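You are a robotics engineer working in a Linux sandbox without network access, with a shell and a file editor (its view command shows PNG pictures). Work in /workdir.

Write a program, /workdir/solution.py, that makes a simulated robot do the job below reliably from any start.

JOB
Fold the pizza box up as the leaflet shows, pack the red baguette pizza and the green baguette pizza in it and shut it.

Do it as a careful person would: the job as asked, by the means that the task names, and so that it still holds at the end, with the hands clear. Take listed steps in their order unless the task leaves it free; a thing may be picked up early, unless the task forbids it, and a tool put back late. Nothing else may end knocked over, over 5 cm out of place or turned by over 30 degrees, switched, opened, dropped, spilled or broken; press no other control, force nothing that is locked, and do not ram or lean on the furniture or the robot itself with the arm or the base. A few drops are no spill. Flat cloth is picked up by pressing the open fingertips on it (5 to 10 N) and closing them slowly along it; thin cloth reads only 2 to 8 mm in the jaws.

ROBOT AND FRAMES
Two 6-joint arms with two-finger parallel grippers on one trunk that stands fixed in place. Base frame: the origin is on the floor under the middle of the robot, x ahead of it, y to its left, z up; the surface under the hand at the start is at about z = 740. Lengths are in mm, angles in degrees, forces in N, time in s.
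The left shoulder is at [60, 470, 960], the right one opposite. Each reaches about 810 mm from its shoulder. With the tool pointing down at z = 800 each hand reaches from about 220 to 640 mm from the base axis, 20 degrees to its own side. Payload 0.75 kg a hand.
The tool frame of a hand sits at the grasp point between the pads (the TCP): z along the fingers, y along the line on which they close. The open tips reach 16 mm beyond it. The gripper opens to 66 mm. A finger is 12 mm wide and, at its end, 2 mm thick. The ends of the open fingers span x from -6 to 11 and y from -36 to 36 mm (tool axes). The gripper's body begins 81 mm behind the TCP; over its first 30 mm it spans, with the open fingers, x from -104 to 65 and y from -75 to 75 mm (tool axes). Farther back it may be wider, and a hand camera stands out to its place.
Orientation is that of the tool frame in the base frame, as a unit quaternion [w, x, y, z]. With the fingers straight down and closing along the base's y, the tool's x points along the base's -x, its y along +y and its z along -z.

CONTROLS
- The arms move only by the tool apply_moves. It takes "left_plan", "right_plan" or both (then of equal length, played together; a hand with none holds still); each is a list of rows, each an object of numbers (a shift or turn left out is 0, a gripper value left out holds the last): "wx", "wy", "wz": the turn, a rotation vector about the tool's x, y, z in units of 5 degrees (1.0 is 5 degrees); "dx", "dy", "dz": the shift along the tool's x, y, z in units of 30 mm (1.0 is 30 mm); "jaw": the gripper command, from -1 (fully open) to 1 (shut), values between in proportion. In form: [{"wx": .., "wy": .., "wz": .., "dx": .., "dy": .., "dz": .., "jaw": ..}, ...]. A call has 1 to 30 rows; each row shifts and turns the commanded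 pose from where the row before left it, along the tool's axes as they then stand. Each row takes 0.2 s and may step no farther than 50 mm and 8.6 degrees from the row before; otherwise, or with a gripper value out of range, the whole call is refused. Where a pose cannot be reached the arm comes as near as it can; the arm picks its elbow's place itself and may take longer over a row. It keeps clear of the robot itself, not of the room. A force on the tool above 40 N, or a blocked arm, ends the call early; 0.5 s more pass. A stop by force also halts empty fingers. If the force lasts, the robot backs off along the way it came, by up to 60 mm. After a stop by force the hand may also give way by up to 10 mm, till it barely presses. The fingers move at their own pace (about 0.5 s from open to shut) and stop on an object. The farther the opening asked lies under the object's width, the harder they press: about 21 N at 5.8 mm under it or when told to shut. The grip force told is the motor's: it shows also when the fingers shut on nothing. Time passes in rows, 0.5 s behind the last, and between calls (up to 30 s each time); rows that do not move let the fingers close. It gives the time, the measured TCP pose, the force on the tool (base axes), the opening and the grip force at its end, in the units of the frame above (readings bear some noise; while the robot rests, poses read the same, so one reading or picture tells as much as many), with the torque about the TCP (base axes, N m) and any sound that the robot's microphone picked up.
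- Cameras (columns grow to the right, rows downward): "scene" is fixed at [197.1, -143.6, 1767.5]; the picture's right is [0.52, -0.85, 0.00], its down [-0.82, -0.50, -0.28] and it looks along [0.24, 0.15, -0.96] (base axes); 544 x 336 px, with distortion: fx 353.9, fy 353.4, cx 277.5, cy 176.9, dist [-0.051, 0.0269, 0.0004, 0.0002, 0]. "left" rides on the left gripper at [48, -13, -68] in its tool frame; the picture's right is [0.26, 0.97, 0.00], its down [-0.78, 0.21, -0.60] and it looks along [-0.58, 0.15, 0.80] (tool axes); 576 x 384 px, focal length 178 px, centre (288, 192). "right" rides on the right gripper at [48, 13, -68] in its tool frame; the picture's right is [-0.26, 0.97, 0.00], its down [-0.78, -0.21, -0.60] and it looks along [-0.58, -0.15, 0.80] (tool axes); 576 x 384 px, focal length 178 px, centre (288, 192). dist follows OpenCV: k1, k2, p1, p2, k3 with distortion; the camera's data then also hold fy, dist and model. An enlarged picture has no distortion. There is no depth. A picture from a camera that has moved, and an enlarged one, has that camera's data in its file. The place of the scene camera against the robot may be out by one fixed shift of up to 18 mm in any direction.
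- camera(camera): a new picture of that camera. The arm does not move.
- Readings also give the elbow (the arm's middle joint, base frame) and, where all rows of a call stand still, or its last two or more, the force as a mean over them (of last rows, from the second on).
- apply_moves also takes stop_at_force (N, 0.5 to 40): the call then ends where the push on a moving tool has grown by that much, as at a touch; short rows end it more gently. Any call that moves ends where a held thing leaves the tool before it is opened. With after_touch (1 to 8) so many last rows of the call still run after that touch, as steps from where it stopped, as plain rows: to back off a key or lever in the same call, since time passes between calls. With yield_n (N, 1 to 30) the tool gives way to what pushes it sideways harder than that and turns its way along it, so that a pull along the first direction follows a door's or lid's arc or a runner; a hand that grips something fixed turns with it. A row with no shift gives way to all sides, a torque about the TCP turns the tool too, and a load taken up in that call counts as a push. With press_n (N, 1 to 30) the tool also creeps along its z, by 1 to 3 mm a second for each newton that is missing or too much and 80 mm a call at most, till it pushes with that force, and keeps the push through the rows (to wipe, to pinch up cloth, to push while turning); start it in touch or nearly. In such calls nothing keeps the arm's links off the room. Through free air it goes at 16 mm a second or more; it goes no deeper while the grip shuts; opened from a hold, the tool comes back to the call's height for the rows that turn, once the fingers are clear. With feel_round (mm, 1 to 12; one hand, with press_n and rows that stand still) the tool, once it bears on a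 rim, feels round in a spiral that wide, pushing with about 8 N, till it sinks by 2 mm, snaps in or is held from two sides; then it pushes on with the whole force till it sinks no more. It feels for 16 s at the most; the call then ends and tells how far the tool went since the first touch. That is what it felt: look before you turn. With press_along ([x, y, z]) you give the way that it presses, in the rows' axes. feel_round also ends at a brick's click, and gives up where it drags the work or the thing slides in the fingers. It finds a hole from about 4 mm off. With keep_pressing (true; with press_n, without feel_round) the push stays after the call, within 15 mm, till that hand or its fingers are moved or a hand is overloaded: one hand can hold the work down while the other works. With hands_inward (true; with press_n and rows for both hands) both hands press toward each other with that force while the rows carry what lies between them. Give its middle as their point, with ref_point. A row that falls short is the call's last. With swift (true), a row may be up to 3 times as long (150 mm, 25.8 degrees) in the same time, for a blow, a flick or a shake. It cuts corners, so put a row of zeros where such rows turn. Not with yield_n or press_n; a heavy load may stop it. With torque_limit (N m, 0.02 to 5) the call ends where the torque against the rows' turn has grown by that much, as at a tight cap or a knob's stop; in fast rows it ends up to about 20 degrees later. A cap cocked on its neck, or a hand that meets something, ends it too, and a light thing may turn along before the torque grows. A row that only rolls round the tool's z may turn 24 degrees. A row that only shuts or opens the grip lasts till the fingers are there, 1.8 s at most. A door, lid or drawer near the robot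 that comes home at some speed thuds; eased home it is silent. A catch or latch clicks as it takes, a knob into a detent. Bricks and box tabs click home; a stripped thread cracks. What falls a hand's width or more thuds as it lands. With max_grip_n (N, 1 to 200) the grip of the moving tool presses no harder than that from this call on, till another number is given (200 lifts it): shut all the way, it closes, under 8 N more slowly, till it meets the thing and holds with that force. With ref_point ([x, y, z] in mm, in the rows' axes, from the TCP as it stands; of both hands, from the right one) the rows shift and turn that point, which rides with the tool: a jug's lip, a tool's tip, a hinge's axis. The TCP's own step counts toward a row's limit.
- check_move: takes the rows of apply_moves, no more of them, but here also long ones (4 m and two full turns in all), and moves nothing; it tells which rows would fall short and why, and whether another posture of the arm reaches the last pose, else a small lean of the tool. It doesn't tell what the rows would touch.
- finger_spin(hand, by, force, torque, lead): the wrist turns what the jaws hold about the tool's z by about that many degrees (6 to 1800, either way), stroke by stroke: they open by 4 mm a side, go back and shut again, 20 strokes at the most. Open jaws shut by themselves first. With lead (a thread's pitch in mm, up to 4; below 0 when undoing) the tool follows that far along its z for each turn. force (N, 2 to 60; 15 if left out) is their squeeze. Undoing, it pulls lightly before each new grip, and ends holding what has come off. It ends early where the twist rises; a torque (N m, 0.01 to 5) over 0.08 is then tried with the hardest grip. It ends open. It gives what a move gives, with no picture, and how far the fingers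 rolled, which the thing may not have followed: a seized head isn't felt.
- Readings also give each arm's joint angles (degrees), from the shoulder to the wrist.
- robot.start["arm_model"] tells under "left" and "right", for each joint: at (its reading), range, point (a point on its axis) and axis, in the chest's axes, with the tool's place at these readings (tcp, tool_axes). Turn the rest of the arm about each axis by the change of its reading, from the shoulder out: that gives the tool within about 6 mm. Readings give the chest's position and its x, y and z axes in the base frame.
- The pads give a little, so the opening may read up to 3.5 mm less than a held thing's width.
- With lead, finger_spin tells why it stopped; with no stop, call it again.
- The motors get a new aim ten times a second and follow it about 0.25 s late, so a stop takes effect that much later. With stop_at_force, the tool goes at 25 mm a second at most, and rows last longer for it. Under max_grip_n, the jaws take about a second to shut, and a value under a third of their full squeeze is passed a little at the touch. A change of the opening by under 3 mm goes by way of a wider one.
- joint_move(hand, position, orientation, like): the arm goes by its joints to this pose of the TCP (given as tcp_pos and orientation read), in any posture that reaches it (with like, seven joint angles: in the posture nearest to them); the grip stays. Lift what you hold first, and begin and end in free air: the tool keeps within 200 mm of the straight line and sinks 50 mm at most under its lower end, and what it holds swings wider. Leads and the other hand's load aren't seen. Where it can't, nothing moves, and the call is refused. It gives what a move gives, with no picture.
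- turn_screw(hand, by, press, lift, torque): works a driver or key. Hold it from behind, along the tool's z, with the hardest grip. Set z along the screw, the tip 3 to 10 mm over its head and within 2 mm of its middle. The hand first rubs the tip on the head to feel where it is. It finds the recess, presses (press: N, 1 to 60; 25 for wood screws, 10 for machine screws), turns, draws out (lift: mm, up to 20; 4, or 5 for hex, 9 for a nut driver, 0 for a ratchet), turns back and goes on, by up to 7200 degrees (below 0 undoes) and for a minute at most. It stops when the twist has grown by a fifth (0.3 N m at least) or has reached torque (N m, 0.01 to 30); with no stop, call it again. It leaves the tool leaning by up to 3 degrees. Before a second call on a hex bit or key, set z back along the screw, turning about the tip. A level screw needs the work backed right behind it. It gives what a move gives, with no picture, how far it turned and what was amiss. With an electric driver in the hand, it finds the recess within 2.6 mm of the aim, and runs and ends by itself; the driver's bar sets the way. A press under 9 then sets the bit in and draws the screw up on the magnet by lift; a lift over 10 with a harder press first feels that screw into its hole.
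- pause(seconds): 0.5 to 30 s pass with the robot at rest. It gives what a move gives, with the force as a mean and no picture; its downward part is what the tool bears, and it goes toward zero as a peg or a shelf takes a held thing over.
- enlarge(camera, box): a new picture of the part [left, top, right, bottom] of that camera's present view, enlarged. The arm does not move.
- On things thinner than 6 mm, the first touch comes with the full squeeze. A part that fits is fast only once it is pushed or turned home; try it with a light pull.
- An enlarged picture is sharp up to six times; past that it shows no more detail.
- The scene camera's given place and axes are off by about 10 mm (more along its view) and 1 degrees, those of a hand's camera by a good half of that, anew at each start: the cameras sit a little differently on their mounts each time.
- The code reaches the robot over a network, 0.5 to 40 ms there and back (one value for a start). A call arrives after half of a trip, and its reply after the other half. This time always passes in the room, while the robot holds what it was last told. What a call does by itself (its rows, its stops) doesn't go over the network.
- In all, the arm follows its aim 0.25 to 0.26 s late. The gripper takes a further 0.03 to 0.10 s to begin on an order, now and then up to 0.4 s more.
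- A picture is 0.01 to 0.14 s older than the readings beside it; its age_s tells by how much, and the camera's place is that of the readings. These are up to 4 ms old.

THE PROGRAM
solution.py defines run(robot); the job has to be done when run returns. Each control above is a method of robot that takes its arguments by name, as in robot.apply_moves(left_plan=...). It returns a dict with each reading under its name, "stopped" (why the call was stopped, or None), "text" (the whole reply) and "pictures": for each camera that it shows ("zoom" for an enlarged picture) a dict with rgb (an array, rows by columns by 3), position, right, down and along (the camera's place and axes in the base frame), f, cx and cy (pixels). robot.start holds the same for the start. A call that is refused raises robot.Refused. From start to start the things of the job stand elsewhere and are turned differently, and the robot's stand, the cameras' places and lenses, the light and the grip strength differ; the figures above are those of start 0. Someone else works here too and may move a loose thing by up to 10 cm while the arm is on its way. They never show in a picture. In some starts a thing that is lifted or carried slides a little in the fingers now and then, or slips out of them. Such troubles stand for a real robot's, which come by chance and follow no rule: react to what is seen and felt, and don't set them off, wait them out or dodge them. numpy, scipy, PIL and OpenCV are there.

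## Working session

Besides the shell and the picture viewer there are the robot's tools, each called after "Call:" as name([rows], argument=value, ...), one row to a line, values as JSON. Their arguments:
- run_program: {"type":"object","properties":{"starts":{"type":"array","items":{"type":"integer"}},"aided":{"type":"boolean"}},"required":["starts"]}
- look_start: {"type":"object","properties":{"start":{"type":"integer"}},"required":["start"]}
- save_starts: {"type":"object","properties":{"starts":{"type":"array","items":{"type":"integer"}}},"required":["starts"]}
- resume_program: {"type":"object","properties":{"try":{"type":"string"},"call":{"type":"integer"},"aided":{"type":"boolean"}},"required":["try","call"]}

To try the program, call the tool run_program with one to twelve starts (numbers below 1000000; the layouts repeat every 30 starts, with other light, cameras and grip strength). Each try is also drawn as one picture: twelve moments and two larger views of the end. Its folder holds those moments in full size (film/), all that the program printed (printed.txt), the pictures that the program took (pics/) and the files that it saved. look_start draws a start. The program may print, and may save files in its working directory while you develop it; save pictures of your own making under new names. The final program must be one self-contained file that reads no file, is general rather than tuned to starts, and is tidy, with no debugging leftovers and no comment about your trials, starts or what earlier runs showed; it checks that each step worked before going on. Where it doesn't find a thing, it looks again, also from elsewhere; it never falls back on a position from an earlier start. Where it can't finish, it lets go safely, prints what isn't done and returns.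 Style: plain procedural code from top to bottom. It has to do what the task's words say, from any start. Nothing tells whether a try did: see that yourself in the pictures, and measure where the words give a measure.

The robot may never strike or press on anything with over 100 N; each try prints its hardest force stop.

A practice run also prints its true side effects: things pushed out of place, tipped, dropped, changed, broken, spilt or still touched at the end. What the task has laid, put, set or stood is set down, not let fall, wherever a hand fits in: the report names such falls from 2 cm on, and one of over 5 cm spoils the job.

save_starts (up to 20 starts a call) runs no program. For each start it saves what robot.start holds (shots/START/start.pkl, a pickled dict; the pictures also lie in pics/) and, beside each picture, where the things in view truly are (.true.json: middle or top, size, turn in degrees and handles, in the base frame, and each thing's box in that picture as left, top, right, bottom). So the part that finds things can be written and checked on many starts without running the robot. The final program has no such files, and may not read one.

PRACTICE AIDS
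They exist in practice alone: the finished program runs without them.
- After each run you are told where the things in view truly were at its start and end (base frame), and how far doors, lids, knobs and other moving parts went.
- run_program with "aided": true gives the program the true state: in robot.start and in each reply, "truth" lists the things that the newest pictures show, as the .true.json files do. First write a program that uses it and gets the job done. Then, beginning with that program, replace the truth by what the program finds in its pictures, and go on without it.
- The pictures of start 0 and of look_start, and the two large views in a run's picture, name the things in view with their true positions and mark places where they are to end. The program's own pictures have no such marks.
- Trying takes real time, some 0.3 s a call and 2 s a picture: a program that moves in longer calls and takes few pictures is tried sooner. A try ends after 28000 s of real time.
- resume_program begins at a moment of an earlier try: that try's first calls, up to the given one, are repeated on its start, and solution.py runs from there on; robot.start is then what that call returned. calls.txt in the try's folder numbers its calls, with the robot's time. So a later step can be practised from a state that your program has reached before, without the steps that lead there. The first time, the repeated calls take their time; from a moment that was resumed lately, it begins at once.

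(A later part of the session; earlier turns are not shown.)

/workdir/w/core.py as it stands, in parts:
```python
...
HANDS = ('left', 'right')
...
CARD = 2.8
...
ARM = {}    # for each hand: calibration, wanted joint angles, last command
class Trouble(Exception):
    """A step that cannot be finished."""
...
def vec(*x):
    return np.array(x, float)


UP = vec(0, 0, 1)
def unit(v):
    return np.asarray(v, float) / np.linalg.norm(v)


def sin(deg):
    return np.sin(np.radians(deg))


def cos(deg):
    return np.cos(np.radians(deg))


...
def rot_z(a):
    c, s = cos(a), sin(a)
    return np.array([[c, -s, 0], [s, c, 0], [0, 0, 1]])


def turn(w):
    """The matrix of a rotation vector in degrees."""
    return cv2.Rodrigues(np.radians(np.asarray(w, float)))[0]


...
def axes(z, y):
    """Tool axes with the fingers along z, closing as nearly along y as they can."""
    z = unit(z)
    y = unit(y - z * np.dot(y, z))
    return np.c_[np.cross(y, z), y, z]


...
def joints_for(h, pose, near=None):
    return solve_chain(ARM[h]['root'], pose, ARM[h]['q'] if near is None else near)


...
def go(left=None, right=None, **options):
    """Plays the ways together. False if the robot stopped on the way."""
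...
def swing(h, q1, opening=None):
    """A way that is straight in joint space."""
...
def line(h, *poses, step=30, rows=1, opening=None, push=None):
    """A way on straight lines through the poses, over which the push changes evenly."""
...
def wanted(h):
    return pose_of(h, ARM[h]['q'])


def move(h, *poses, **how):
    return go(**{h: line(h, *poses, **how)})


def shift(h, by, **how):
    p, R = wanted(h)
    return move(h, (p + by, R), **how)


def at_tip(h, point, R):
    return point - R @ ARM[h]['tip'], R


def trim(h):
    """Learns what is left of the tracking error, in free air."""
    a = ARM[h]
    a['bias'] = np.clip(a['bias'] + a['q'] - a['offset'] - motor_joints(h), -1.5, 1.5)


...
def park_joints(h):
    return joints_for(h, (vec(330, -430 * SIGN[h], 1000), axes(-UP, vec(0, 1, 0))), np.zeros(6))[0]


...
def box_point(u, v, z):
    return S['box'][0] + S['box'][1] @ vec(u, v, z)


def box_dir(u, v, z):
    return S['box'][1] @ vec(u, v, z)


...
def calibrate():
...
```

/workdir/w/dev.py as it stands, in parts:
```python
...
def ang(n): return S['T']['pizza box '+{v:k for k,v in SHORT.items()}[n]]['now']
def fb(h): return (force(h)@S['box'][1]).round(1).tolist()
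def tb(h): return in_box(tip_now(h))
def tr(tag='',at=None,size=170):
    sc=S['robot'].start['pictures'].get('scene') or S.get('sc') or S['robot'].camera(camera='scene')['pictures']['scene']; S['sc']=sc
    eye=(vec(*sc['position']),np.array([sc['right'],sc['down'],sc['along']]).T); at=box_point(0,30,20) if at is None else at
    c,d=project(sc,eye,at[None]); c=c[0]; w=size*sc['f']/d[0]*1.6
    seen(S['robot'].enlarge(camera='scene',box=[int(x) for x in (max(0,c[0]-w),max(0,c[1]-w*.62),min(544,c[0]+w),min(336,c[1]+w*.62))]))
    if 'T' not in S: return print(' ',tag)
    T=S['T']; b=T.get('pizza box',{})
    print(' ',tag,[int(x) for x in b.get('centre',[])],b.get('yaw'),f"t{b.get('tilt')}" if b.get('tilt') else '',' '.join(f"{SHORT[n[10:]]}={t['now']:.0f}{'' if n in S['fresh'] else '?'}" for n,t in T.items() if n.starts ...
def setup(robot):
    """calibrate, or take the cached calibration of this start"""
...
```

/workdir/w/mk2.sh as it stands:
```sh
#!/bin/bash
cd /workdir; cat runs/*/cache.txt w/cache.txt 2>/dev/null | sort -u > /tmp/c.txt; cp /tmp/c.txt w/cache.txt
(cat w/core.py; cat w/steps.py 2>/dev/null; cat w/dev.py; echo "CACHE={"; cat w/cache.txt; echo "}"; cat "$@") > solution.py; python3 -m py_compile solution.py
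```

Call:
run_program(starts=[12], aided=false)

```text
start 12: the program ran to its end; ended at 113 s after 132 calls; force stops 0; side effects: none; picture: runs/025_start12/film.png
truly, at the start (base frame, mm): pizza box middle [377.0, 116.0, 741.0], turned -8.0 degrees; red baguette pizza middle [392.0, -172.0, 761.0], turned 84.0 degrees; pizza box inside top [377.0, 118.0, 743.0], turned -8.0 degrees; green baguette pizza middle [381.0, -239.0, 761.0], turned 79.0 degrees; serving board middle [387.0, -205.0, 746.0], turned 81.0 degrees; pizza box inner wall middle [351.0, -65.0, 741.0], turned to -0.0 degrees (shut 90.0, open 0.0); red napkin middle [386.0, -452.0, 757.0], its own corners [[403.0, -522.0, 741.0], [484.0, -427.0, 764.0], [423.0, -329.0, 741.0], [307.0, -462.0, 741.0]], 34% lying open; pizza box wall top middle [355.0, -36.0, 741.0], turned to -0.0 degrees (shut 90.0, open 0.0); pizza box left side middle [260.0, 133.0, 741.0], turned to -0.0 degrees (shut 90.0, open 0.0); pizza box left front ear middle [243.0, 11.0, 741.0], turned to -0.0 degrees (shut 90.0, open 0.0); pizza box right front ear middle [477.0, -22.0, 741.0], turned to -0.0 degrees (shut 90.0, open 0.0); pizza box front wall middle [360.0, -6.0, 741.0], turned to -0.0 degrees (shut 90.0, open 0.0); pizza box left back ear middle [278.0, 254.0, 741.0], turned to 0.0 degrees (shut 90.0, open 0.0); pizza box back wall middle [395.0, 238.0, 741.0], turned to -0.0 degrees (shut 90.0, open 0.0); yellow dish cloth middle [614.0, -453.0, 754.0], its own corners [[714.0, -454.0, 751.0], [663.0, -415.0, 741.0], [511.0, -427.0, 741.0], [633.0, -567.0, 742.0]], 37% lying open; pizza box right side middle [494.0, 99.0, 741.0], turned to 0.0 degrees (shut 90.0, open 0.0)
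truly, at the end (base frame, mm): pizza box middle [383.0, 107.0, 741.0], turned -8.0 degrees; red baguette pizza middle [392.0, -172.0, 761.0], turned 84.0 degrees; pizza box inside top [384.0, 108.0, 743.0], turned -8.0 degrees; green baguette pizza middle [381.0, -239.0, 761.0], turned 79.0 degrees; pizza box back wall middle [401.0, 229.0, 742.0], turned to 0.0 degrees (shut 90.0, open 0.0); pizza box left side middle [266.0, 123.0, 742.0], turned to 0.1 degrees (shut 90.0, open 0.0); pizza box right side middle [500.0, 90.0, 742.0], turned to 0.1 degrees (shut 90.0, open 0.0); pizza box left back ear middle [284.0, 245.0, 742.0], turned to 0.1 degrees (shut 90.0, open 0.0); pizza box right back ear middle [517.0, 212.0, 742.0], turned to 0.1 degrees (shut 90.0, open 0.0); pizza box front wall middle [366.0, -15.0, 742.0], turned to 0.0 degrees (shut 90.0, open 0.0); pizza box lid middle [417.0, 346.0, 742.0], turned to -0.0 degrees (shut 90.0, open 0.0); pizza box wall top middle [362.0, -45.0, 742.0], turned to -0.0 degrees (shut 90.0, open 0.0); pizza box left front ear middle [249.0, 2.0, 742.0], turned to -0.0 degrees (shut 90.0, open 0.0); pizza box right front ear middle [483.0, -31.0, 742.0], turned to -0.0 degrees (shut 90.0, open 0.0); pizza box left lid wing middle [311.0, 364.0, 742.0], turned to 0.0 degrees (shut 90.0, open 0.0); pizza box right lid wing middle [524.0, 334.0, 742.0], turned to 0.1 degrees (shut 90.0, open 0.0)
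truly, parts that move: pizza box inner wall turns from 90 (shut) to 0 (open) degrees: -0 at the start, -0 to -0 on the way, -0 at the end; pizza box wall top turns from 90 (shut) to 0 (open) degrees: -0 at the start, -0 to -0 on the way, -0 at the end; pizza box left side turns from 90 (shut) to 0 (open) degrees: -0 at the start, -0 to 0.1 on the way, 0.1 at the end; pizza box left front ear turns from 90 (shut) to 0 (open) degrees: -0 at the start, -0 to -0 on the way, -0 at the end; pizza box right front ear turns from 90 (shut) to 0 (open) degrees: -0 at the start, -0 to -0 on the way, -0 at the end; pizza box front wall turns from 90 (shut) to 0 (open) degrees: -0 at the start, -0 to 0.1 on the way, 0 at the end; pizza box left back ear turns from 90 (shut) to 0 (open) degrees: 0 at the start, 0 to 0.1 on the way, 0.1 at the end; pizza box back wall turns from 90 (shut) to 0 (open) degrees: -0 at the start, -0 to 0.1 on the way, 0 at the end
  
4 0 z 0.43 F 5; z 0.29 F 12 [-0.001, -0.068, 0.998]
8 0 z 0.64 F 8; z 0.54 F 16 [-0.009, -0.124, 0.992]
14 0 z 0.93 F 10; z 0.76 F 15 [-0.002, -0.245, 0.97]
22 0 z 1.03 F 9; z 0.86 F 17 [-0.002, -0.377, 0.926]
32 0 z 1.54 F 8; z 1.18 F 10 [-0.001, -0.54, 0.842]
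45 0 z 1.87 F 6; z 1.34 F 11 [0.01, -0.72, 0.694]
55 0 z 1.97 F 5; z 1.54 F 9 [0.007, -0.826, 0.564]
14 -40 z 5.58 F 5; z 5.43 F 9 [0.648, -0.185, 0.739]
14 -25 z 4.17 F 4; z 3.79 F 10 [0.431, -0.219, 0.876]
14 -12 z 2.35 F 6; z 2.17 F 15 [0.201, -0.226, 0.953]
14 -6 z 1.49 F 8; z 1.48 F 14 [0.102, -0.232, 0.967]
14 -3 z 1.08 F 4; z 0.90 F 12 [0.053, -0.242, 0.969]
14 3 z 0.90 F 7; z 0.80 F 14 [-0.059, -0.234, 0.97]
14 6 z 1.31 F 5; z 1.11 F 10 [-0.107, -0.238, 0.965]
14 12 z 1.38 F 7; z 1.29 F 12 [-0.21, -0.232, 0.95]
14 25 z 2.49 F 5; z 2.36 F 9 [-0.416, -0.22, 0.882]
14 40 z 3.07 F 5; z 2.81 F 9 [-0.652, -0.182, 0.736]
```

```bash
cd /workdir
cat > w/prim.py <<'EOF'
def reach(h,pose,opening=None):
    q,m=joints_for(h,pose)
    if m<0: raise Trouble(f'reach {h} {pose[0]} {q} {m}')
    return go(**{h:swing(h,q,opening)})
def hold(h,u,v,lean,F=28,z=CARD):
    R=axes(box_dir(*lean),np.cross(box_dir(*lean),-UP)); ARM[h]['tip']=vec(8,0,16)
    P=lambda z: at_tip(h,box_point(u,v,z),R)
    reach(h,P(90),0); move(h,P(z+6)); trim(h); move(h,P(z),rows=2); move(h,P(z),push=-UP*F,rows=4)
def unhold(h):
    move(h,wanted(h),push=[0,0,0],rows=2); shift(h,UP*90)
def hook(h,d,tilt,xs,side=0,yaw=0):
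    d=unit(box_dir(*d)); R=axes(d*sin(tilt)-UP*cos(tilt),d); R=turn(UP*yaw)@turn(d*side)@R
    if R[:,0]@box_dir(*xs)<0: R=R@rot_z(180)
    ARM[h]['tip']=vec(2,-np.sign(R[:,1]@d)*33,16); return R
def other(h): return HANDS[1-HANDS.index(h)]
def both(h,pose,F,rows=2,share=.7,Fh=28):
    o=other(h); F=np.asarray(F,float)
    return go(**{h:line(h,pose,push=F,rows=rows),o:line(o,wanted(o),push=-UP*Fh-share*F*vec(1,1,0),rows=rows)})
def catch(h,R,E,d,N):
    """tip on the table, against the edge at box point E, pushing along d"""
    d=box_dir(*d); E=box_point(*E); P=lambda s,z: at_tip(h,E+d*s+UP*z,R)
    reach(h,P(-7,40),66); move(h,P(-7,5)); trim(h); move(h,P(-7,.5),push=-UP*4,rows=2)
    both(h,P(0,.5),d*min(N,6)-UP*4,3); both(h,P(0,.5),d*N-UP*3,2)
EOF
cat > w/e12.py <<'EOF'
def main(robot):
    setup(robot)
    hold('left',-40,-40,(0.2,-0.8,-1))
    h='right'
    for u,v0,L,Ns in ((-116,-153,60,(3,5,9)),(0,-207,110,(4,7))):
        R=hook(h,(0,1,0),14,(-1,0,0))
        for N in Ns:
            catch(h,R,(u,v0,0),(0,1,0),N); print(u,N,tb(h),fb(h))
            for a in (5,9,13,18):
                both(h,at_tip(h,box_point(u,v0+L*(1-cos(a)),.5+L*sin(a)),R),box_dir(0,N*cos(a),.5-N*sin(a))); print(' ',a,tb(h),fb(h),end=''); tr()
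                if max(ang('LF'),ang('F'))<2 and a>5: break
            both(h,wanted(h),[0,0,0]); shift(h,box_dir(0,-25,0))
    shift(h,UP*100); unhold('left'); go(left=swing('left',park_joints('left')))
    hold('right',118,-60,(0.4,1,-1))
    h='left'; R=hook(h,(1,0,0),14,(0,-1,0)); N=8
    catch(h,R,(-144.7,0,0),(1,0,0),N)
    for a in (3,8,14,20,27,35):
        both(h,at_tip(h,box_point(91.5-236*cos(a),0,.5+236*sin(a)),R),box_dir(N*cos(a),0,1.5-N*sin(a)),3); print(' ',a,tb(h),fb(h),end=''); tr()
    for a in (27,20,14,8):
        both(h,at_tip(h,box_point(91.5-236*cos(a),0,.5+236*sin(a)),R),box_dir(2,0,0),3); print(' ',a,tb(h),fb(h),end=''); tr()
    both(h,wanted(h),[0,0,0]); shift(h,box_dir(-20,0,0)); tr('free'); unhold('right'); tr('end')
EOF
w/mk2.sh w/prim.py w/e12.py; python3 w/dry.py 22
```

```text
22 | calls | 102 | t | 95.6 | ok
```

```bash
cd /workdir; ls; ls w runs; wc -l w/*.py solution.py
```

```text
__pycache__
pics
runs
shots
solution.py
start0
w
runs:
003_start2
004_start29
005_start0
006_start0
007_start7
008_start7
009_start19
010_start22
011_start5
012_start13
013_start13
014_start5
015_start19
016_start19
017_start19
018_start19
019_start19
020_start19
021_start19
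022_start22
023_start22
023_start7
024_start12
025_start12

w:
bun.py
cache.txt
core.py
dev.py
dry.py
e1.py
e10.py
e11.py
e12.py
e2.py
e3.py
e4.py
e5.py
e6.py
e7.py
e8.py
e9.py
geo.py
lay.py
lib.py
m0.png
m1.png
m2.png
mk.sh
mk2.sh
mont.py
ov.py
plot.py
prim.py
rect0.png
t.png
t1.py
t2.png
t2.py
t3.py
t4.py
t5.py
tile.py
top.py
vis.py
w/dry.py START = kinematic dry run of solution.py (catches reach errors). Friction lift on the edge is unreliable (run 18: only 1 of 7; tip climbs as lateral force grows)
Run 19: friction lift WORKS 12/12 with inner face of open finger, tilt 8-22deg (ramp), N=12, land with Fz=-5, IF the tip's LOW corner leads (y-tilt 0, or y-tilt with yaw 15 so low corner touches first). Slip = tip jumps inward (detect by reading). Lift force ~4N at 9deg.
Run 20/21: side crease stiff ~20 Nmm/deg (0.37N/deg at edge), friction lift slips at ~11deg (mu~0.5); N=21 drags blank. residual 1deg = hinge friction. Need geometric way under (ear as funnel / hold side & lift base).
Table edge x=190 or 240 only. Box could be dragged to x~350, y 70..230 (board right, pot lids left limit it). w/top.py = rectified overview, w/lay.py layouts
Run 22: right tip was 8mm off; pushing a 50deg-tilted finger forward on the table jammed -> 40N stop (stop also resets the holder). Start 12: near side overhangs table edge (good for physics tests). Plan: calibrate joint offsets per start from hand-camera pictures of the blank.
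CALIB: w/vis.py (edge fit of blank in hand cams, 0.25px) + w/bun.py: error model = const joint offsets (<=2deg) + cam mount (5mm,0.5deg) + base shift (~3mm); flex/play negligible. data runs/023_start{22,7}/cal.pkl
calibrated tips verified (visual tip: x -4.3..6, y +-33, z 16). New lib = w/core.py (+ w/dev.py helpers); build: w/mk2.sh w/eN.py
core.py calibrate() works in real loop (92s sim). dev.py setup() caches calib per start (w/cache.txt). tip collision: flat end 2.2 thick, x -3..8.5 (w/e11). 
    25 w/bun.py
   526 w/core.py
    44 w/dev.py
    40 w/dry.py
    30 w/e1.py
    23 w/e10.py
    14 w/e11.py
    21 w/e12.py
    12 w/e2.py
    27 w/e3.py
    19 w/e4.py
    15 w/e5.py
    35 w/e6.py
    28 w/e7.py
    35 w/e8.py
    20 w/e9.py
    21 w/geo.py
    13 w/lay.py
   225 w/lib.py
    15 w/mont.py
    13 w/ov.py
    19 w/plot.py
    23 w/prim.py
    19 w/t1.py
    46 w/t2.py
    14 w/t3.py
    15 w/t4.py
    14 w/t5.py
    12 w/tile.py
    12 w/top.py
    54 w/vis.py
   617 solution.py
  2046 total
```

```bash
cd /workdir; cat w/core.py
```

```text
import cv2
import numpy as np
from scipy.optimize import least_squares
from scipy.spatial.transform import Rotation

HANDS = ('left', 'right')
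SIGN = {'left': -1.0, 'right': 1.0}
TABLE = 740.0
CARD = 2.8
S = {}      # the robot, its last reply and what is known of the things
ARM = {}    # for each hand: calibration, wanted joint angles, last command


class Trouble(Exception):
    """A step that cannot be finished."""


# ---------------------------------------------------------------- geometry

def vec(*x):
    return np.array(x, float)


UP = vec(0, 0, 1)


def unit(v):
    return np.asarray(v, float) / np.linalg.norm(v)


def sin(deg):
    return np.sin(np.radians(deg))


def cos(deg):
    return np.cos(np.radians(deg))


def rot_x(a):
    c, s = cos(a), sin(a)
    return np.array([[1, 0, 0], [0, c, -s], [0, s, c]])


def rot_y(a):
    c, s = cos(a), sin(a)
    return np.array([[c, 0, s], [0, 1, 0], [-s, 0, c]])


def rot_z(a):
    c, s = cos(a), sin(a)
    return np.array([[c, -s, 0], [s, c, 0], [0, 0, 1]])


def turn(w):
    """The matrix of a rotation vector in degrees."""
    return cv2.Rodrigues(np.radians(np.asarray(w, float)))[0]


def turn_of(R):
    return np.degrees(Rotation.from_matrix(R).as_rotvec())


def axes(z, y):
    """Tool axes with the fingers along z, closing as nearly along y as they can."""
    z = unit(z)
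    y = unit(y - z * np.dot(y, z))
    return np.c_[np.cross(y, z), y, z]


def between(a, b, t):
    return a[0] + (b[0] - a[0]) * t, a[1] @ turn(turn_of(a[1].T @ b[1]) * t)


# ---------------------------------------------------------------- arm model

LIMITS = np.array([[-175, 175], [-104, 70], [2, 178], [-175, 175], [-105, 126], [-175, 175]], float)
DEADBAND = vec(0.25, 0.56, 0.47, 0.15, 0.12, 0.38)     # degrees lost to friction
STIFFNESS = vec(79, 246, 240, 54, 86, 17)              # N m / rad
HAND_LENGTH = 199.7


def shoulder(h):
    return vec(60, -470 * SIGN[h], 960)


def chain(root, q):
    """TCP, tool axes, elbow and wrist for six joint angles."""
    upper = rot_z(q[0]) @ rot_y(q[1])
    elbow = root + upper @ vec(60, 0, 300)
    fore = upper @ rot_y(q[2])
    wrist = elbow + fore[:, 2] * 300
    R = fore @ rot_z(q[3]) @ rot_y(q[4]) @ rot_z(q[5])
    return wrist + R[:, 2] * HAND_LENGTH, R, elbow, wrist


def solve_chain(root, pose, near):
    """Joint angles for a pose and the margin to the nearest limit (negative: out of reach)."""
    d = pose[0] - pose[1][:, 2] * HAND_LENGTH - root
    r, far, upper = np.hypot(d[0], d[1]), np.linalg.norm(d), np.hypot(60, 300)
    bend = np.arccos(np.clip((far ** 2 - upper ** 2 - 300 ** 2) / (600 * upper), -1, 1))
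    crank = np.arctan2(60, 300)
    lift = np.arctan2(r, d[2]) - np.arctan2(300 * np.sin(bend), upper + 300 * np.cos(bend)) - crank
    arm = np.degrees([np.arctan2(d[1], d[0]), lift, bend + crank])
    M = (rot_z(arm[0]) @ rot_y(arm[1] + arm[2])).T @ pose[1]
    options = [np.r_[arm, np.degrees([np.arctan2(s * M[1, 2], s * M[0, 2]), s * np.arccos(np.clip(M[2, 2], -1, 1)),
                                      np.arctan2(s * M[2, 1], -s * M[2, 0])])] for s in (1, -1)]
    room = lambda q: np.minimum(q - LIMITS[:, 0], LIMITS[:, 1] - q)
    q = min(options, key=lambda q: np.abs(q - near).sum() + 20 * np.maximum(8 - room(q)[3:], 0).sum())
    return q, min(room(q).min(), upper + 300 - far)


def pose_of(h, q):
    return chain(ARM[h]['root'], q)[:2]


def joints_for(h, pose, near=None):
    return solve_chain(ARM[h]['root'], pose, ARM[h]['q'] if near is None else near)


def read_pose(h):
    w, x, y, z = S['reply'][h + '_orientation']
    return vec(*S['reply'][h + '_tcp_pos']), Rotation.from_quat([x, y, z, w]).as_matrix()


def read_joints(h):
    j, s = S['reply'][h + '_joint angles'], SIGN[h]
    return vec(s * j[0], j[1], j[3], s * j[4], j[5], s * j[6])


def motor_joints(h):
    """The motors' angles, refined by the pose reading where the wrist allows it."""
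    coarse = read_joints(h)
    fine = solve_chain(shoulder(h), read_pose(h), coarse)[0]
    return fine if np.abs(fine - coarse).max() < 1 else coarse


def true_pose(h):
    return pose_of(h, motor_joints(h) + ARM[h]['offset'])


def tip_now(h):
    p, R = true_pose(h)
    return p + R @ ARM[h]['tip']


def force(h):
    return vec(*S['reply'][h + '_ft_force'])


def give(h, q, push):
    """How far the joints give way (degrees) to the arm's weight and to a push of the tip."""
    root = ARM[h]['root']
    p, R, elbow, wrist = chain(root, q)
    fore = rot_z(q[0]) @ rot_y(q[1] + q[2])
    across = rot_z(q[0])[:, 1]
    spin = np.array([UP, across, across, fore[:, 2], fore @ rot_z(q[3])[:, 1], R[:, 2]])
    origin = np.array([root, root, elbow, wrist, wrist, wrist])
    moment = lambda point, f: (np.cross(point - origin, f) * spin).sum(1)
    sag = moment(wrist + R[:, 2] * 90, -UP) * vec(0, 0.95 / 400, 0.55 / 300, 0.65 / 90, 0.35 / 90, 0)
    return sag - np.degrees(moment(p + R @ ARM[h]['tip'], push) / 1000 / STIFFNESS)


# ---------------------------------------------------------------- motion
# A way is a list of (joint angles, opening in mm or None, push of the tip in N or None).

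def command(h, q, push):
    """The pose to command so that the soft arm really gets to q and pushes as asked."""
    a = ARM[h]
    a['lead'] = np.clip(a['lead'] + 4 * (q - a['q']), -DEADBAND, DEADBAND)
    a['q'] = q
    if push is not None:
        a['push'] = np.asarray(push, float)
    return chain(shoulder(h), q - a['offset'] + a['lead'] + a['bias'] - give(h, q, a['push']))[:2]


def rows_for(h, way):
    rows = []
    for q, opening, push in way:
        a, b = ARM[h]['sent'], command(h, q, push)
        ARM[h]['sent'] = b
        shift, w = a[1].T @ (b[0] - a[0]) / 30, turn_of(a[1].T @ b[1]) / 5
        row = dict(zip(('dx', 'dy', 'dz', 'wx', 'wy', 'wz'), map(float, np.r_[shift, w])))
        if opening is not None:
            row['jaw'] = float(np.clip(1 - opening / 33, -1, 1))
        rows.append(row)
    return rows


def go(left=None, right=None, **options):
    """Plays the ways together. False if the robot stopped on the way."""
    ways = {h: list(w) for h, w in (('left', left), ('right', right)) if w}
    count = max(map(len, ways.values()))
    for way in ways.values():
        way += [(way[-1][0], None, None)] * (count - len(way))
    for i in range(0, count, 30):
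        plans = {h + '_plan': rows_for(h, way[i:i + 30]) for h, way in ways.items()}
        S['reply'] = S['robot'].apply_moves(**plans, **options)
        hear()
        if S['reply']['stopped']:
            for h in HANDS:
                ARM[h].update(sent=read_pose(h), q=motor_joints(h) + ARM[h]['offset'], push=np.zeros(3))
            return False
    return True


def hear():
    pass


def swing(h, q1, opening=None):
    """A way that is straight in joint space."""
    q0, n = ARM[h]['q'], 1
    while True:
        qs = [q0 + (q1 - q0) * k / n for k in range(n + 1)]
        poses = [pose_of(h, q) for q in qs]
        if np.abs(q1 - q0).max() / n < 9 and all(
                np.linalg.norm(a[0] - b[0]) < 32 and np.linalg.norm(turn_of(a[1].T @ b[1])) < 6
                for a, b in zip(poses, poses[1:])):
            return [(q, opening, None) for q in qs[1:]]
        n += 1


def line(h, *poses, step=30, rows=1, opening=None, push=None):
    """A way on straight lines through the poses, over which the push changes evenly."""
    q, way = ARM[h]['q'], []
    a = pose_of(h, q)
    for b in poses:
        size = max(np.linalg.norm(b[0] - a[0]) / step, np.linalg.norm(turn_of(a[1].T @ b[1])) / 6)
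        n = max(rows, int(np.ceil(size)))
        for k in range(1, n + 1):
            q, margin = joints_for(h, between(a, b, k / n), q)
            if margin < 0:
                raise Trouble(f'the {h} hand cannot reach {np.round(b[0])}')
            way.append(q)
        a = b
    old = ARM[h]['push']
    new = old if push is None else np.asarray(push, float)
    return [(q, opening, old + (new - old) * (k + 1) / len(way)) for k, q in enumerate(way)]


def wanted(h):
    return pose_of(h, ARM[h]['q'])


def move(h, *poses, **how):
    return go(**{h: line(h, *poses, **how)})


def shift(h, by, **how):
    p, R = wanted(h)
    return move(h, (p + by, R), **how)


def at_tip(h, point, R):
    return point - R @ ARM[h]['tip'], R


def trim(h):
    """Learns what is left of the tracking error, in free air."""
    a = ARM[h]
    a['bias'] = np.clip(a['bias'] + a['q'] - a['offset'] - motor_joints(h), -1.5, 1.5)


def anchor(h):
    """Makes the robot's commanded pose known, by a joint move to where the hand is."""
    pose, q, s = read_pose(h), motor_joints(h), SIGN[h]
    x, y, z, w = Rotation.from_matrix(pose[1]).as_quat()
    S['reply'] = S['robot'].joint_move(hand=h, position=pose[0].tolist(), orientation=[float(v) for v in (w, x, y, z)],
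                                       like=[float(v) for v in (s * q[0], q[1], 0, q[2], s * q[3], q[4], s * q[5])])
    ARM[h].update(sent=pose, q=q + ARM[h]['offset'], lead=np.zeros(6), push=np.zeros(3))


def begin(robot):
    S.update(robot=robot, reply=robot.start)
    for h in HANDS:
        ARM[h] = dict(root=shoulder(h), offset=np.zeros(6), bias=np.zeros(6), tip=vec(1, 0, 16))
    for h in HANDS:
        anchor(h)


def park_joints(h):
    return joints_for(h, (vec(330, -430 * SIGN[h], 1000), axes(-UP, vec(0, 1, 0))), np.zeros(6))[0]


# ---------------------------------------------------------------- the blank
# Box frame: u across the blank, v along it toward the lid, z up from the table.

HALF_OUTLINE = [
    (0, -207), (34, -207), (34, -209.8), (68, -209.8), (68, -207), (86, -207), (89, -156.6), (89, -150),
    (92.3, -150), (92.3, -96), (95.2, -96), (95.2, -153), (133, -153), (143, -133), (143, -93.3), (144.7, -93.3),
    (144.7, 93.3), (143, 93.3), (143, 133), (133, 153), (95.2, 153), (95.2, 96), (92, 96), (92, 149.7),
    (87.2, 149.7), (87.2, 156), (98, 159), (106, 165), (114, 174), (123, 188), (132.8, 206), (132.8, 309.5),
    (87.2, 327), (87.2, 333), (83, 333.5), (71, 378.5), (0, 378.5)]
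SLOT = [(32, -92.3), (32, -87.5), (69, -87.5), (69, -92.3), (32, -92.3)]


def blank_edges():
    """Points on the flat blank's edges, their outward normals, and whether they border a narrow cut."""
    points, normals, narrow = [], [], []
    for polygon in (HALF_OUTLINE, SLOT):
        for a, b in zip(np.array(polygon, float), np.array(polygon[1:], float)):
            length = np.linalg.norm(b - a)
            t = (b - a) / length
            for s in np.arange(4, length - 3, 6):
                for side in (1, -1):
                    points.append((side * (a + t * s)[0], (a + t * s)[1], CARD))
                    normals.append((side * t[1], -t[0], 0))
                    narrow.append(polygon is SLOT or (a[0] == b[0] and 91 < a[0] < 96))
    return np.array(points), np.array(normals), np.array(narrow)


def box_point(u, v, z):
    return S['box'][0] + S['box'][1] @ vec(u, v, z)


def box_dir(u, v, z):
    return S['box'][1] @ vec(u, v, z)


def in_box(point):
    return (point - S['box'][0]) @ S['box'][1]


def box_pose(x):
    return vec(x[0], x[1], TABLE), rot_z(x[2])


def box_numbers():
    return vec(*S['box'][0][:2], np.degrees(np.arctan2(S['box'][1][1, 0], S['box'][1][0, 0])))


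# ---------------------------------------------------------------- pictures

def picture(camera):
    """A new picture, with the place of its camera as well as it is known."""
    reply = S['robot'].camera(camera=camera)
    seen(reply)
    pic = dict(reply['pictures'][camera])
    pic['smooth'] = cv2.GaussianBlur(pic['rgb'].astype(np.float32), (0, 0), 0.7)
    u, _, vt = np.linalg.svd(np.array([pic['right'], pic['down'], pic['along']], float).T)
    pic['eye'] = vec(*pic['position']), u @ vt
    if camera in HANDS:
        pic['hand'], pic['joints'] = camera, motor_joints(camera)
        p, R = read_pose(camera)
        mount = ARM[camera].setdefault('mount', (R.T @ (pic['eye'][0] - p), R.T @ pic['eye'][1]))
        pic['eye'] = ride(true_pose(camera), mount)
    return pic


def seen(reply):
    pass


def ride(a, b):
    """The pose b, given in the frame a."""
    return a[0] + a[1] @ b[0], a[1] @ b[1]


def inverse(a):
    return -a[1].T @ a[0], a[1].T


def nudged(a, x):
    return a[0] + x[:3], turn(x[3:6]) @ a[1]


def project(pic, eye, points):
    """Pixels of the points and their depths."""
    q = (points - eye[0]) @ eye[1]
    depth = np.maximum(q[:, 2], 1e-3)
    x, y = q[:, 0] / depth, q[:, 1] / depth
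    if pic.get('dist') is not None:
        k1, k2, p1, p2, k3 = pic['dist']
        r2 = np.minimum(x * x + y * y, 1.5)
        g = 1 + k1 * r2 + k2 * r2 ** 2 + k3 * r2 ** 3
        x, y = x * g + 2 * p1 * x * y + p2 * (r2 + 2 * x * x), y * g + p1 * (r2 + 2 * y * y) + 2 * p2 * x * y
    return np.c_[pic['f'] * x + pic['cx'] - 0.5, pic.get('fy', pic['f']) * y + pic['cy'] - 0.5], q[:, 2]


MAP_X, MAP_Y, MAP_STEP = 100.0, -700.0, 4.0


def from_above(pic, z=TABLE):
    """The picture laid out on a level plane: rows along x, columns along y. Black where nothing is seen."""
    x, y = np.meshgrid(np.arange(MAP_X, 860, MAP_STEP), np.arange(MAP_Y, 860, MAP_STEP), indexing='ij')
    uv, depth = project(pic, pic['eye'], np.c_[x.ravel(), y.ravel(), np.full(x.size, z)])
    uv[depth < 20] = -99
    uv = np.clip(uv, -99, 9999).reshape(*x.shape, 2).astype(np.float32)
    return cv2.remap(pic['smooth'], uv[..., 0], uv[..., 1], cv2.INTER_LINEAR)


def spot_blank(pic):
    """Rough x, y and turn of the flat blank, and how well it matches (1 at best)."""
    top = from_above(pic)
    bright = top.max(2) > 70
    paleness = top[..., 2] / np.maximum(top[..., 0], 1)
    card = np.where(bright, np.clip((paleness - 0.83) / 0.08, -1, 1), 0).astype(np.float32)
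    card = np.pad(card, 100)
    outline = np.array(HALF_OUTLINE + [(-u, v) for u, v in HALF_OUTLINE[::-1]])
    best = (-1, None)
    for yaw in range(-60, 61, 3):
        inside = np.zeros((221, 221), np.uint8)
        cv2.fillPoly(inside, [np.int32(np.round(outline @ rot_z(yaw)[:2, :2].T / MAP_STEP + 110))[:, ::-1]], 1)
        disc = cv2.getStructuringElement(cv2.MORPH_ELLIPSE, (13, 13))
        rim = inside - cv2.erode(inside, disc)
        template = (0.3 * inside + rim - (cv2.dilate(inside, disc) - inside)).astype(np.float32)
        match = cv2.matchTemplate(card, template, cv2.TM_CCORR) / np.abs(template).sum()
        i, j = np.unravel_index(match.argmax(), match.shape)
        if match[i, j] > best[0]:
            best = match[i, j], vec(MAP_X + (i + 10) * MAP_STEP, MAP_Y + (j + 10) * MAP_STEP, yaw)
    return best[1], best[0]


def find_edges(pic, eye, points, normals, radius):
    """Looks across each model edge for the step from card to something darker."""
    uv, depth = project(pic, eye, points)
    along = project(pic, eye, points + np.cross(normals, UP))[0] - uv
    across = np.c_[along[:, 1], -along[:, 0]]
    across /= np.linalg.norm(across, axis=1)[:, None] + 1e-9
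    scale = (across * (project(pic, eye, points + normals)[0] - uv)).sum(1)
    across *= np.sign(scale)[:, None]
    s = np.arange(-radius - 2, radius + 2.01, 0.5)
    grid = np.clip(uv[:, None] + s[None, :, None] * across[:, None], -99, 9999).astype(np.float32)
    colour = cv2.remap(pic['smooth'], grid[..., 0], grid[..., 1], cv2.INTER_LINEAR, borderMode=cv2.BORDER_REPLICATE)
    fall, inner, s = colour[:, 3:-5, 2] - colour[:, 5:-3, 2], colour[:, :-8], s[4:-4]
    score = fall * (inner[..., 2] > 80) * (inner[..., 2] > 0.85 * inner[..., 0]) * (1 - 0.4 * np.abs(s) / radius)
    k, i = np.arange(len(uv)), score.argmax(1).clip(1, len(s) - 2)
    a, b, c = fall[k, i - 1], fall[k, i], fall[k, i + 1]
    off = s[i] + np.clip(0.25 * (a - c) / np.minimum(a - 2 * b + c, -1e-6), -0.5, 0.5)
    height, width = pic['smooth'].shape[:2]
    found = (depth > 25) & (uv > 3).all(1) & (uv < (width - 4, height - 4)).all(1)
    found &= (score[k, i] > 7) & (np.abs(off) < radius - 0.6)
    return found, uv + across * off[:, None], across, np.abs(scale)


def misfit(pic, eye, match):
    points, pixels, across = match
    return ((project(pic, eye, points)[0] - pixels) * across).sum(1)


def match_blank(pic, box):
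    """Fits the camera's pose to the flat blank. Gives that pose in the box frame and the edges that agree."""
    points, normals, narrow = blank_edges()
    start, x = ride(inverse(box), pic['eye']), np.zeros(6)
    for radius in (24, 16, 10, 6, 4, 2.5, 2.5):
        found, pixels, across, scale = find_edges(pic, nudged(start, x), points, normals, radius)
        found &= ~narrow | ((radius < 5) & (scale > 1))
        match = points[found], pixels[found], across[found]
        x = least_squares(lambda x: np.r_[misfit(pic, nudged(start, x), match) * 8 / radius, x[:3] / 20, x[3:] / 5],
                          x, loss='cauchy').x
    good = np.abs(misfit(pic, nudged(start, x), match)) < 1
    return nudged(start, x), tuple(m[good] for m in match)


# ---------------------------------------------------------------- calibration

def body_corners(pose):
    return np.array([(x, y, -81) for x in (-104, 65) for y in (-75, 75)]) @ pose[1].T + pose[0]


def viewpoints(h, pic, count):
    """Postures, as unlike each other as can be, from which the hand's camera sees much of the blank's edge."""
    rng = np.random.default_rng(0)
    edge = blank_edges()[0][::4] @ S['box'][1].T + S['box'][0]
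    options = []
    for _ in range(6000):
        z = rot_z(rng.uniform(0, 360)) @ rot_y(rng.uniform(0, 50)) @ -UP
        pose = (vec(rng.uniform(260, 500), S['box'][0][1] + rng.uniform(-220, 220), rng.uniform(830, 950)),
                axes(z, rot_z(rng.uniform(0, 360))[:, 0]))
        corners, eye = body_corners(pose), ride(pose, ARM[h]['mount'])
        if corners[:, 2].min() < 850 or corners[:, 0].max() > 570 or corners[:, 0].min() < 200 or eye[1][2, 2] > -0.65:
            continue
        q, margin = joints_for(h, pose, np.zeros(6))
        uv, depth = project(pic, eye, edge)
        free = (depth > 50) & (np.abs(uv[:, 0] - 288) < 280) & (uv[:, 1] > 5)
        free &= (uv[:, 1] < 130) | ((np.abs(uv[:, 0] - 288) < 60) & (uv[:, 1] < 380))
        if margin > 10 and abs(q[3]) < 80 and q[4] > 20 and abs(q[5]) < 150 and free.mean() > 0.3:
            options.append(q)
    weight = vec(2, 1, 1, 1.5, 1.5, 0.6)
    chosen = options[:1]
    while len(chosen) < min(count, len(options)):
        chosen.append(max(options, key=lambda q: min(np.linalg.norm((q - c) * weight) for c in chosen)))
    return sorted(chosen, key=lambda q: q[5] * SIGN[h])


def adjust(pictures):
    """Joint offsets, shoulder places, camera mounts and the blank's pose that explain all the pictures."""
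    first = box_numbers()
    spread = np.r_[30, 30, 10, np.tile([1.5] * 3 + [2.5] * 3 + [3] * 3 + [6] * 3 + [0.6] * 3, 2)]

    def parts(x, h):
        y = x[3 + 15 * HANDS.index(h):][:15]
        return y[:6], shoulder(h) + y[6:9], nudged(ARM[h]['mount'], y[9:])

    def errors(x, pic):
        offset, root, mount = parts(x, pic['hand'])
        eye = ride(chain(root, pic['joints'] + offset), mount)
        return misfit(pic, ride(inverse(box_pose(first + x[:3])), eye), pic['match'])

    x = np.zeros(len(spread))
    for softness in (4, 0.7):
        x = least_squares(lambda x: np.concatenate([errors(x, p) / softness for p in pictures] + [3 * x / spread]),
                          x, loss='soft_l1', x_scale=spread, max_nfev=15).x
    return {h: parts(x, h) for h in HANDS}, first + x[:3], [np.median(np.abs(errors(x, p))) for p in pictures]


def calibrate():
    go(left=swing('left', park_joints('left'), 66), right=swing('right', park_joints('right'), 66))
    rough, _ = spot_blank(picture('scene'))
    S['box'] = box_pose(rough)
    pictures = []
    for h in HANDS:
        for q in viewpoints(h, picture(h), 9):
            go(**{h: swing(h, q) + [(q, None, None)]})
            pic = picture(h)
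            guesses = [box_numbers() + (dx, dy, 0) for dx, dy in ((0, 0), (30, 0), (-30, 0), (0, 30), (0, -30))]
            eye, pic['match'] = max((match_blank(pic, box_pose(g)) for g in guesses), key=lambda t: len(t[1][0]))
            if len(pic['match'][0]) > 70:
                pictures.append(pic)
        go(**{h: swing(h, park_joints(h))})
    arms, box, errors = adjust(pictures)
    print('calibration', [len(p['match'][0]) for p in pictures], np.round(errors, 2), rough, box)
    S['box'] = box_pose(box)
    for h in HANDS:
        ARM[h]['offset'], ARM[h]['root'], ARM[h]['mount'] = arms[h]
        ARM[h]['q'] = ARM[h]['q'] + ARM[h]['offset']
```

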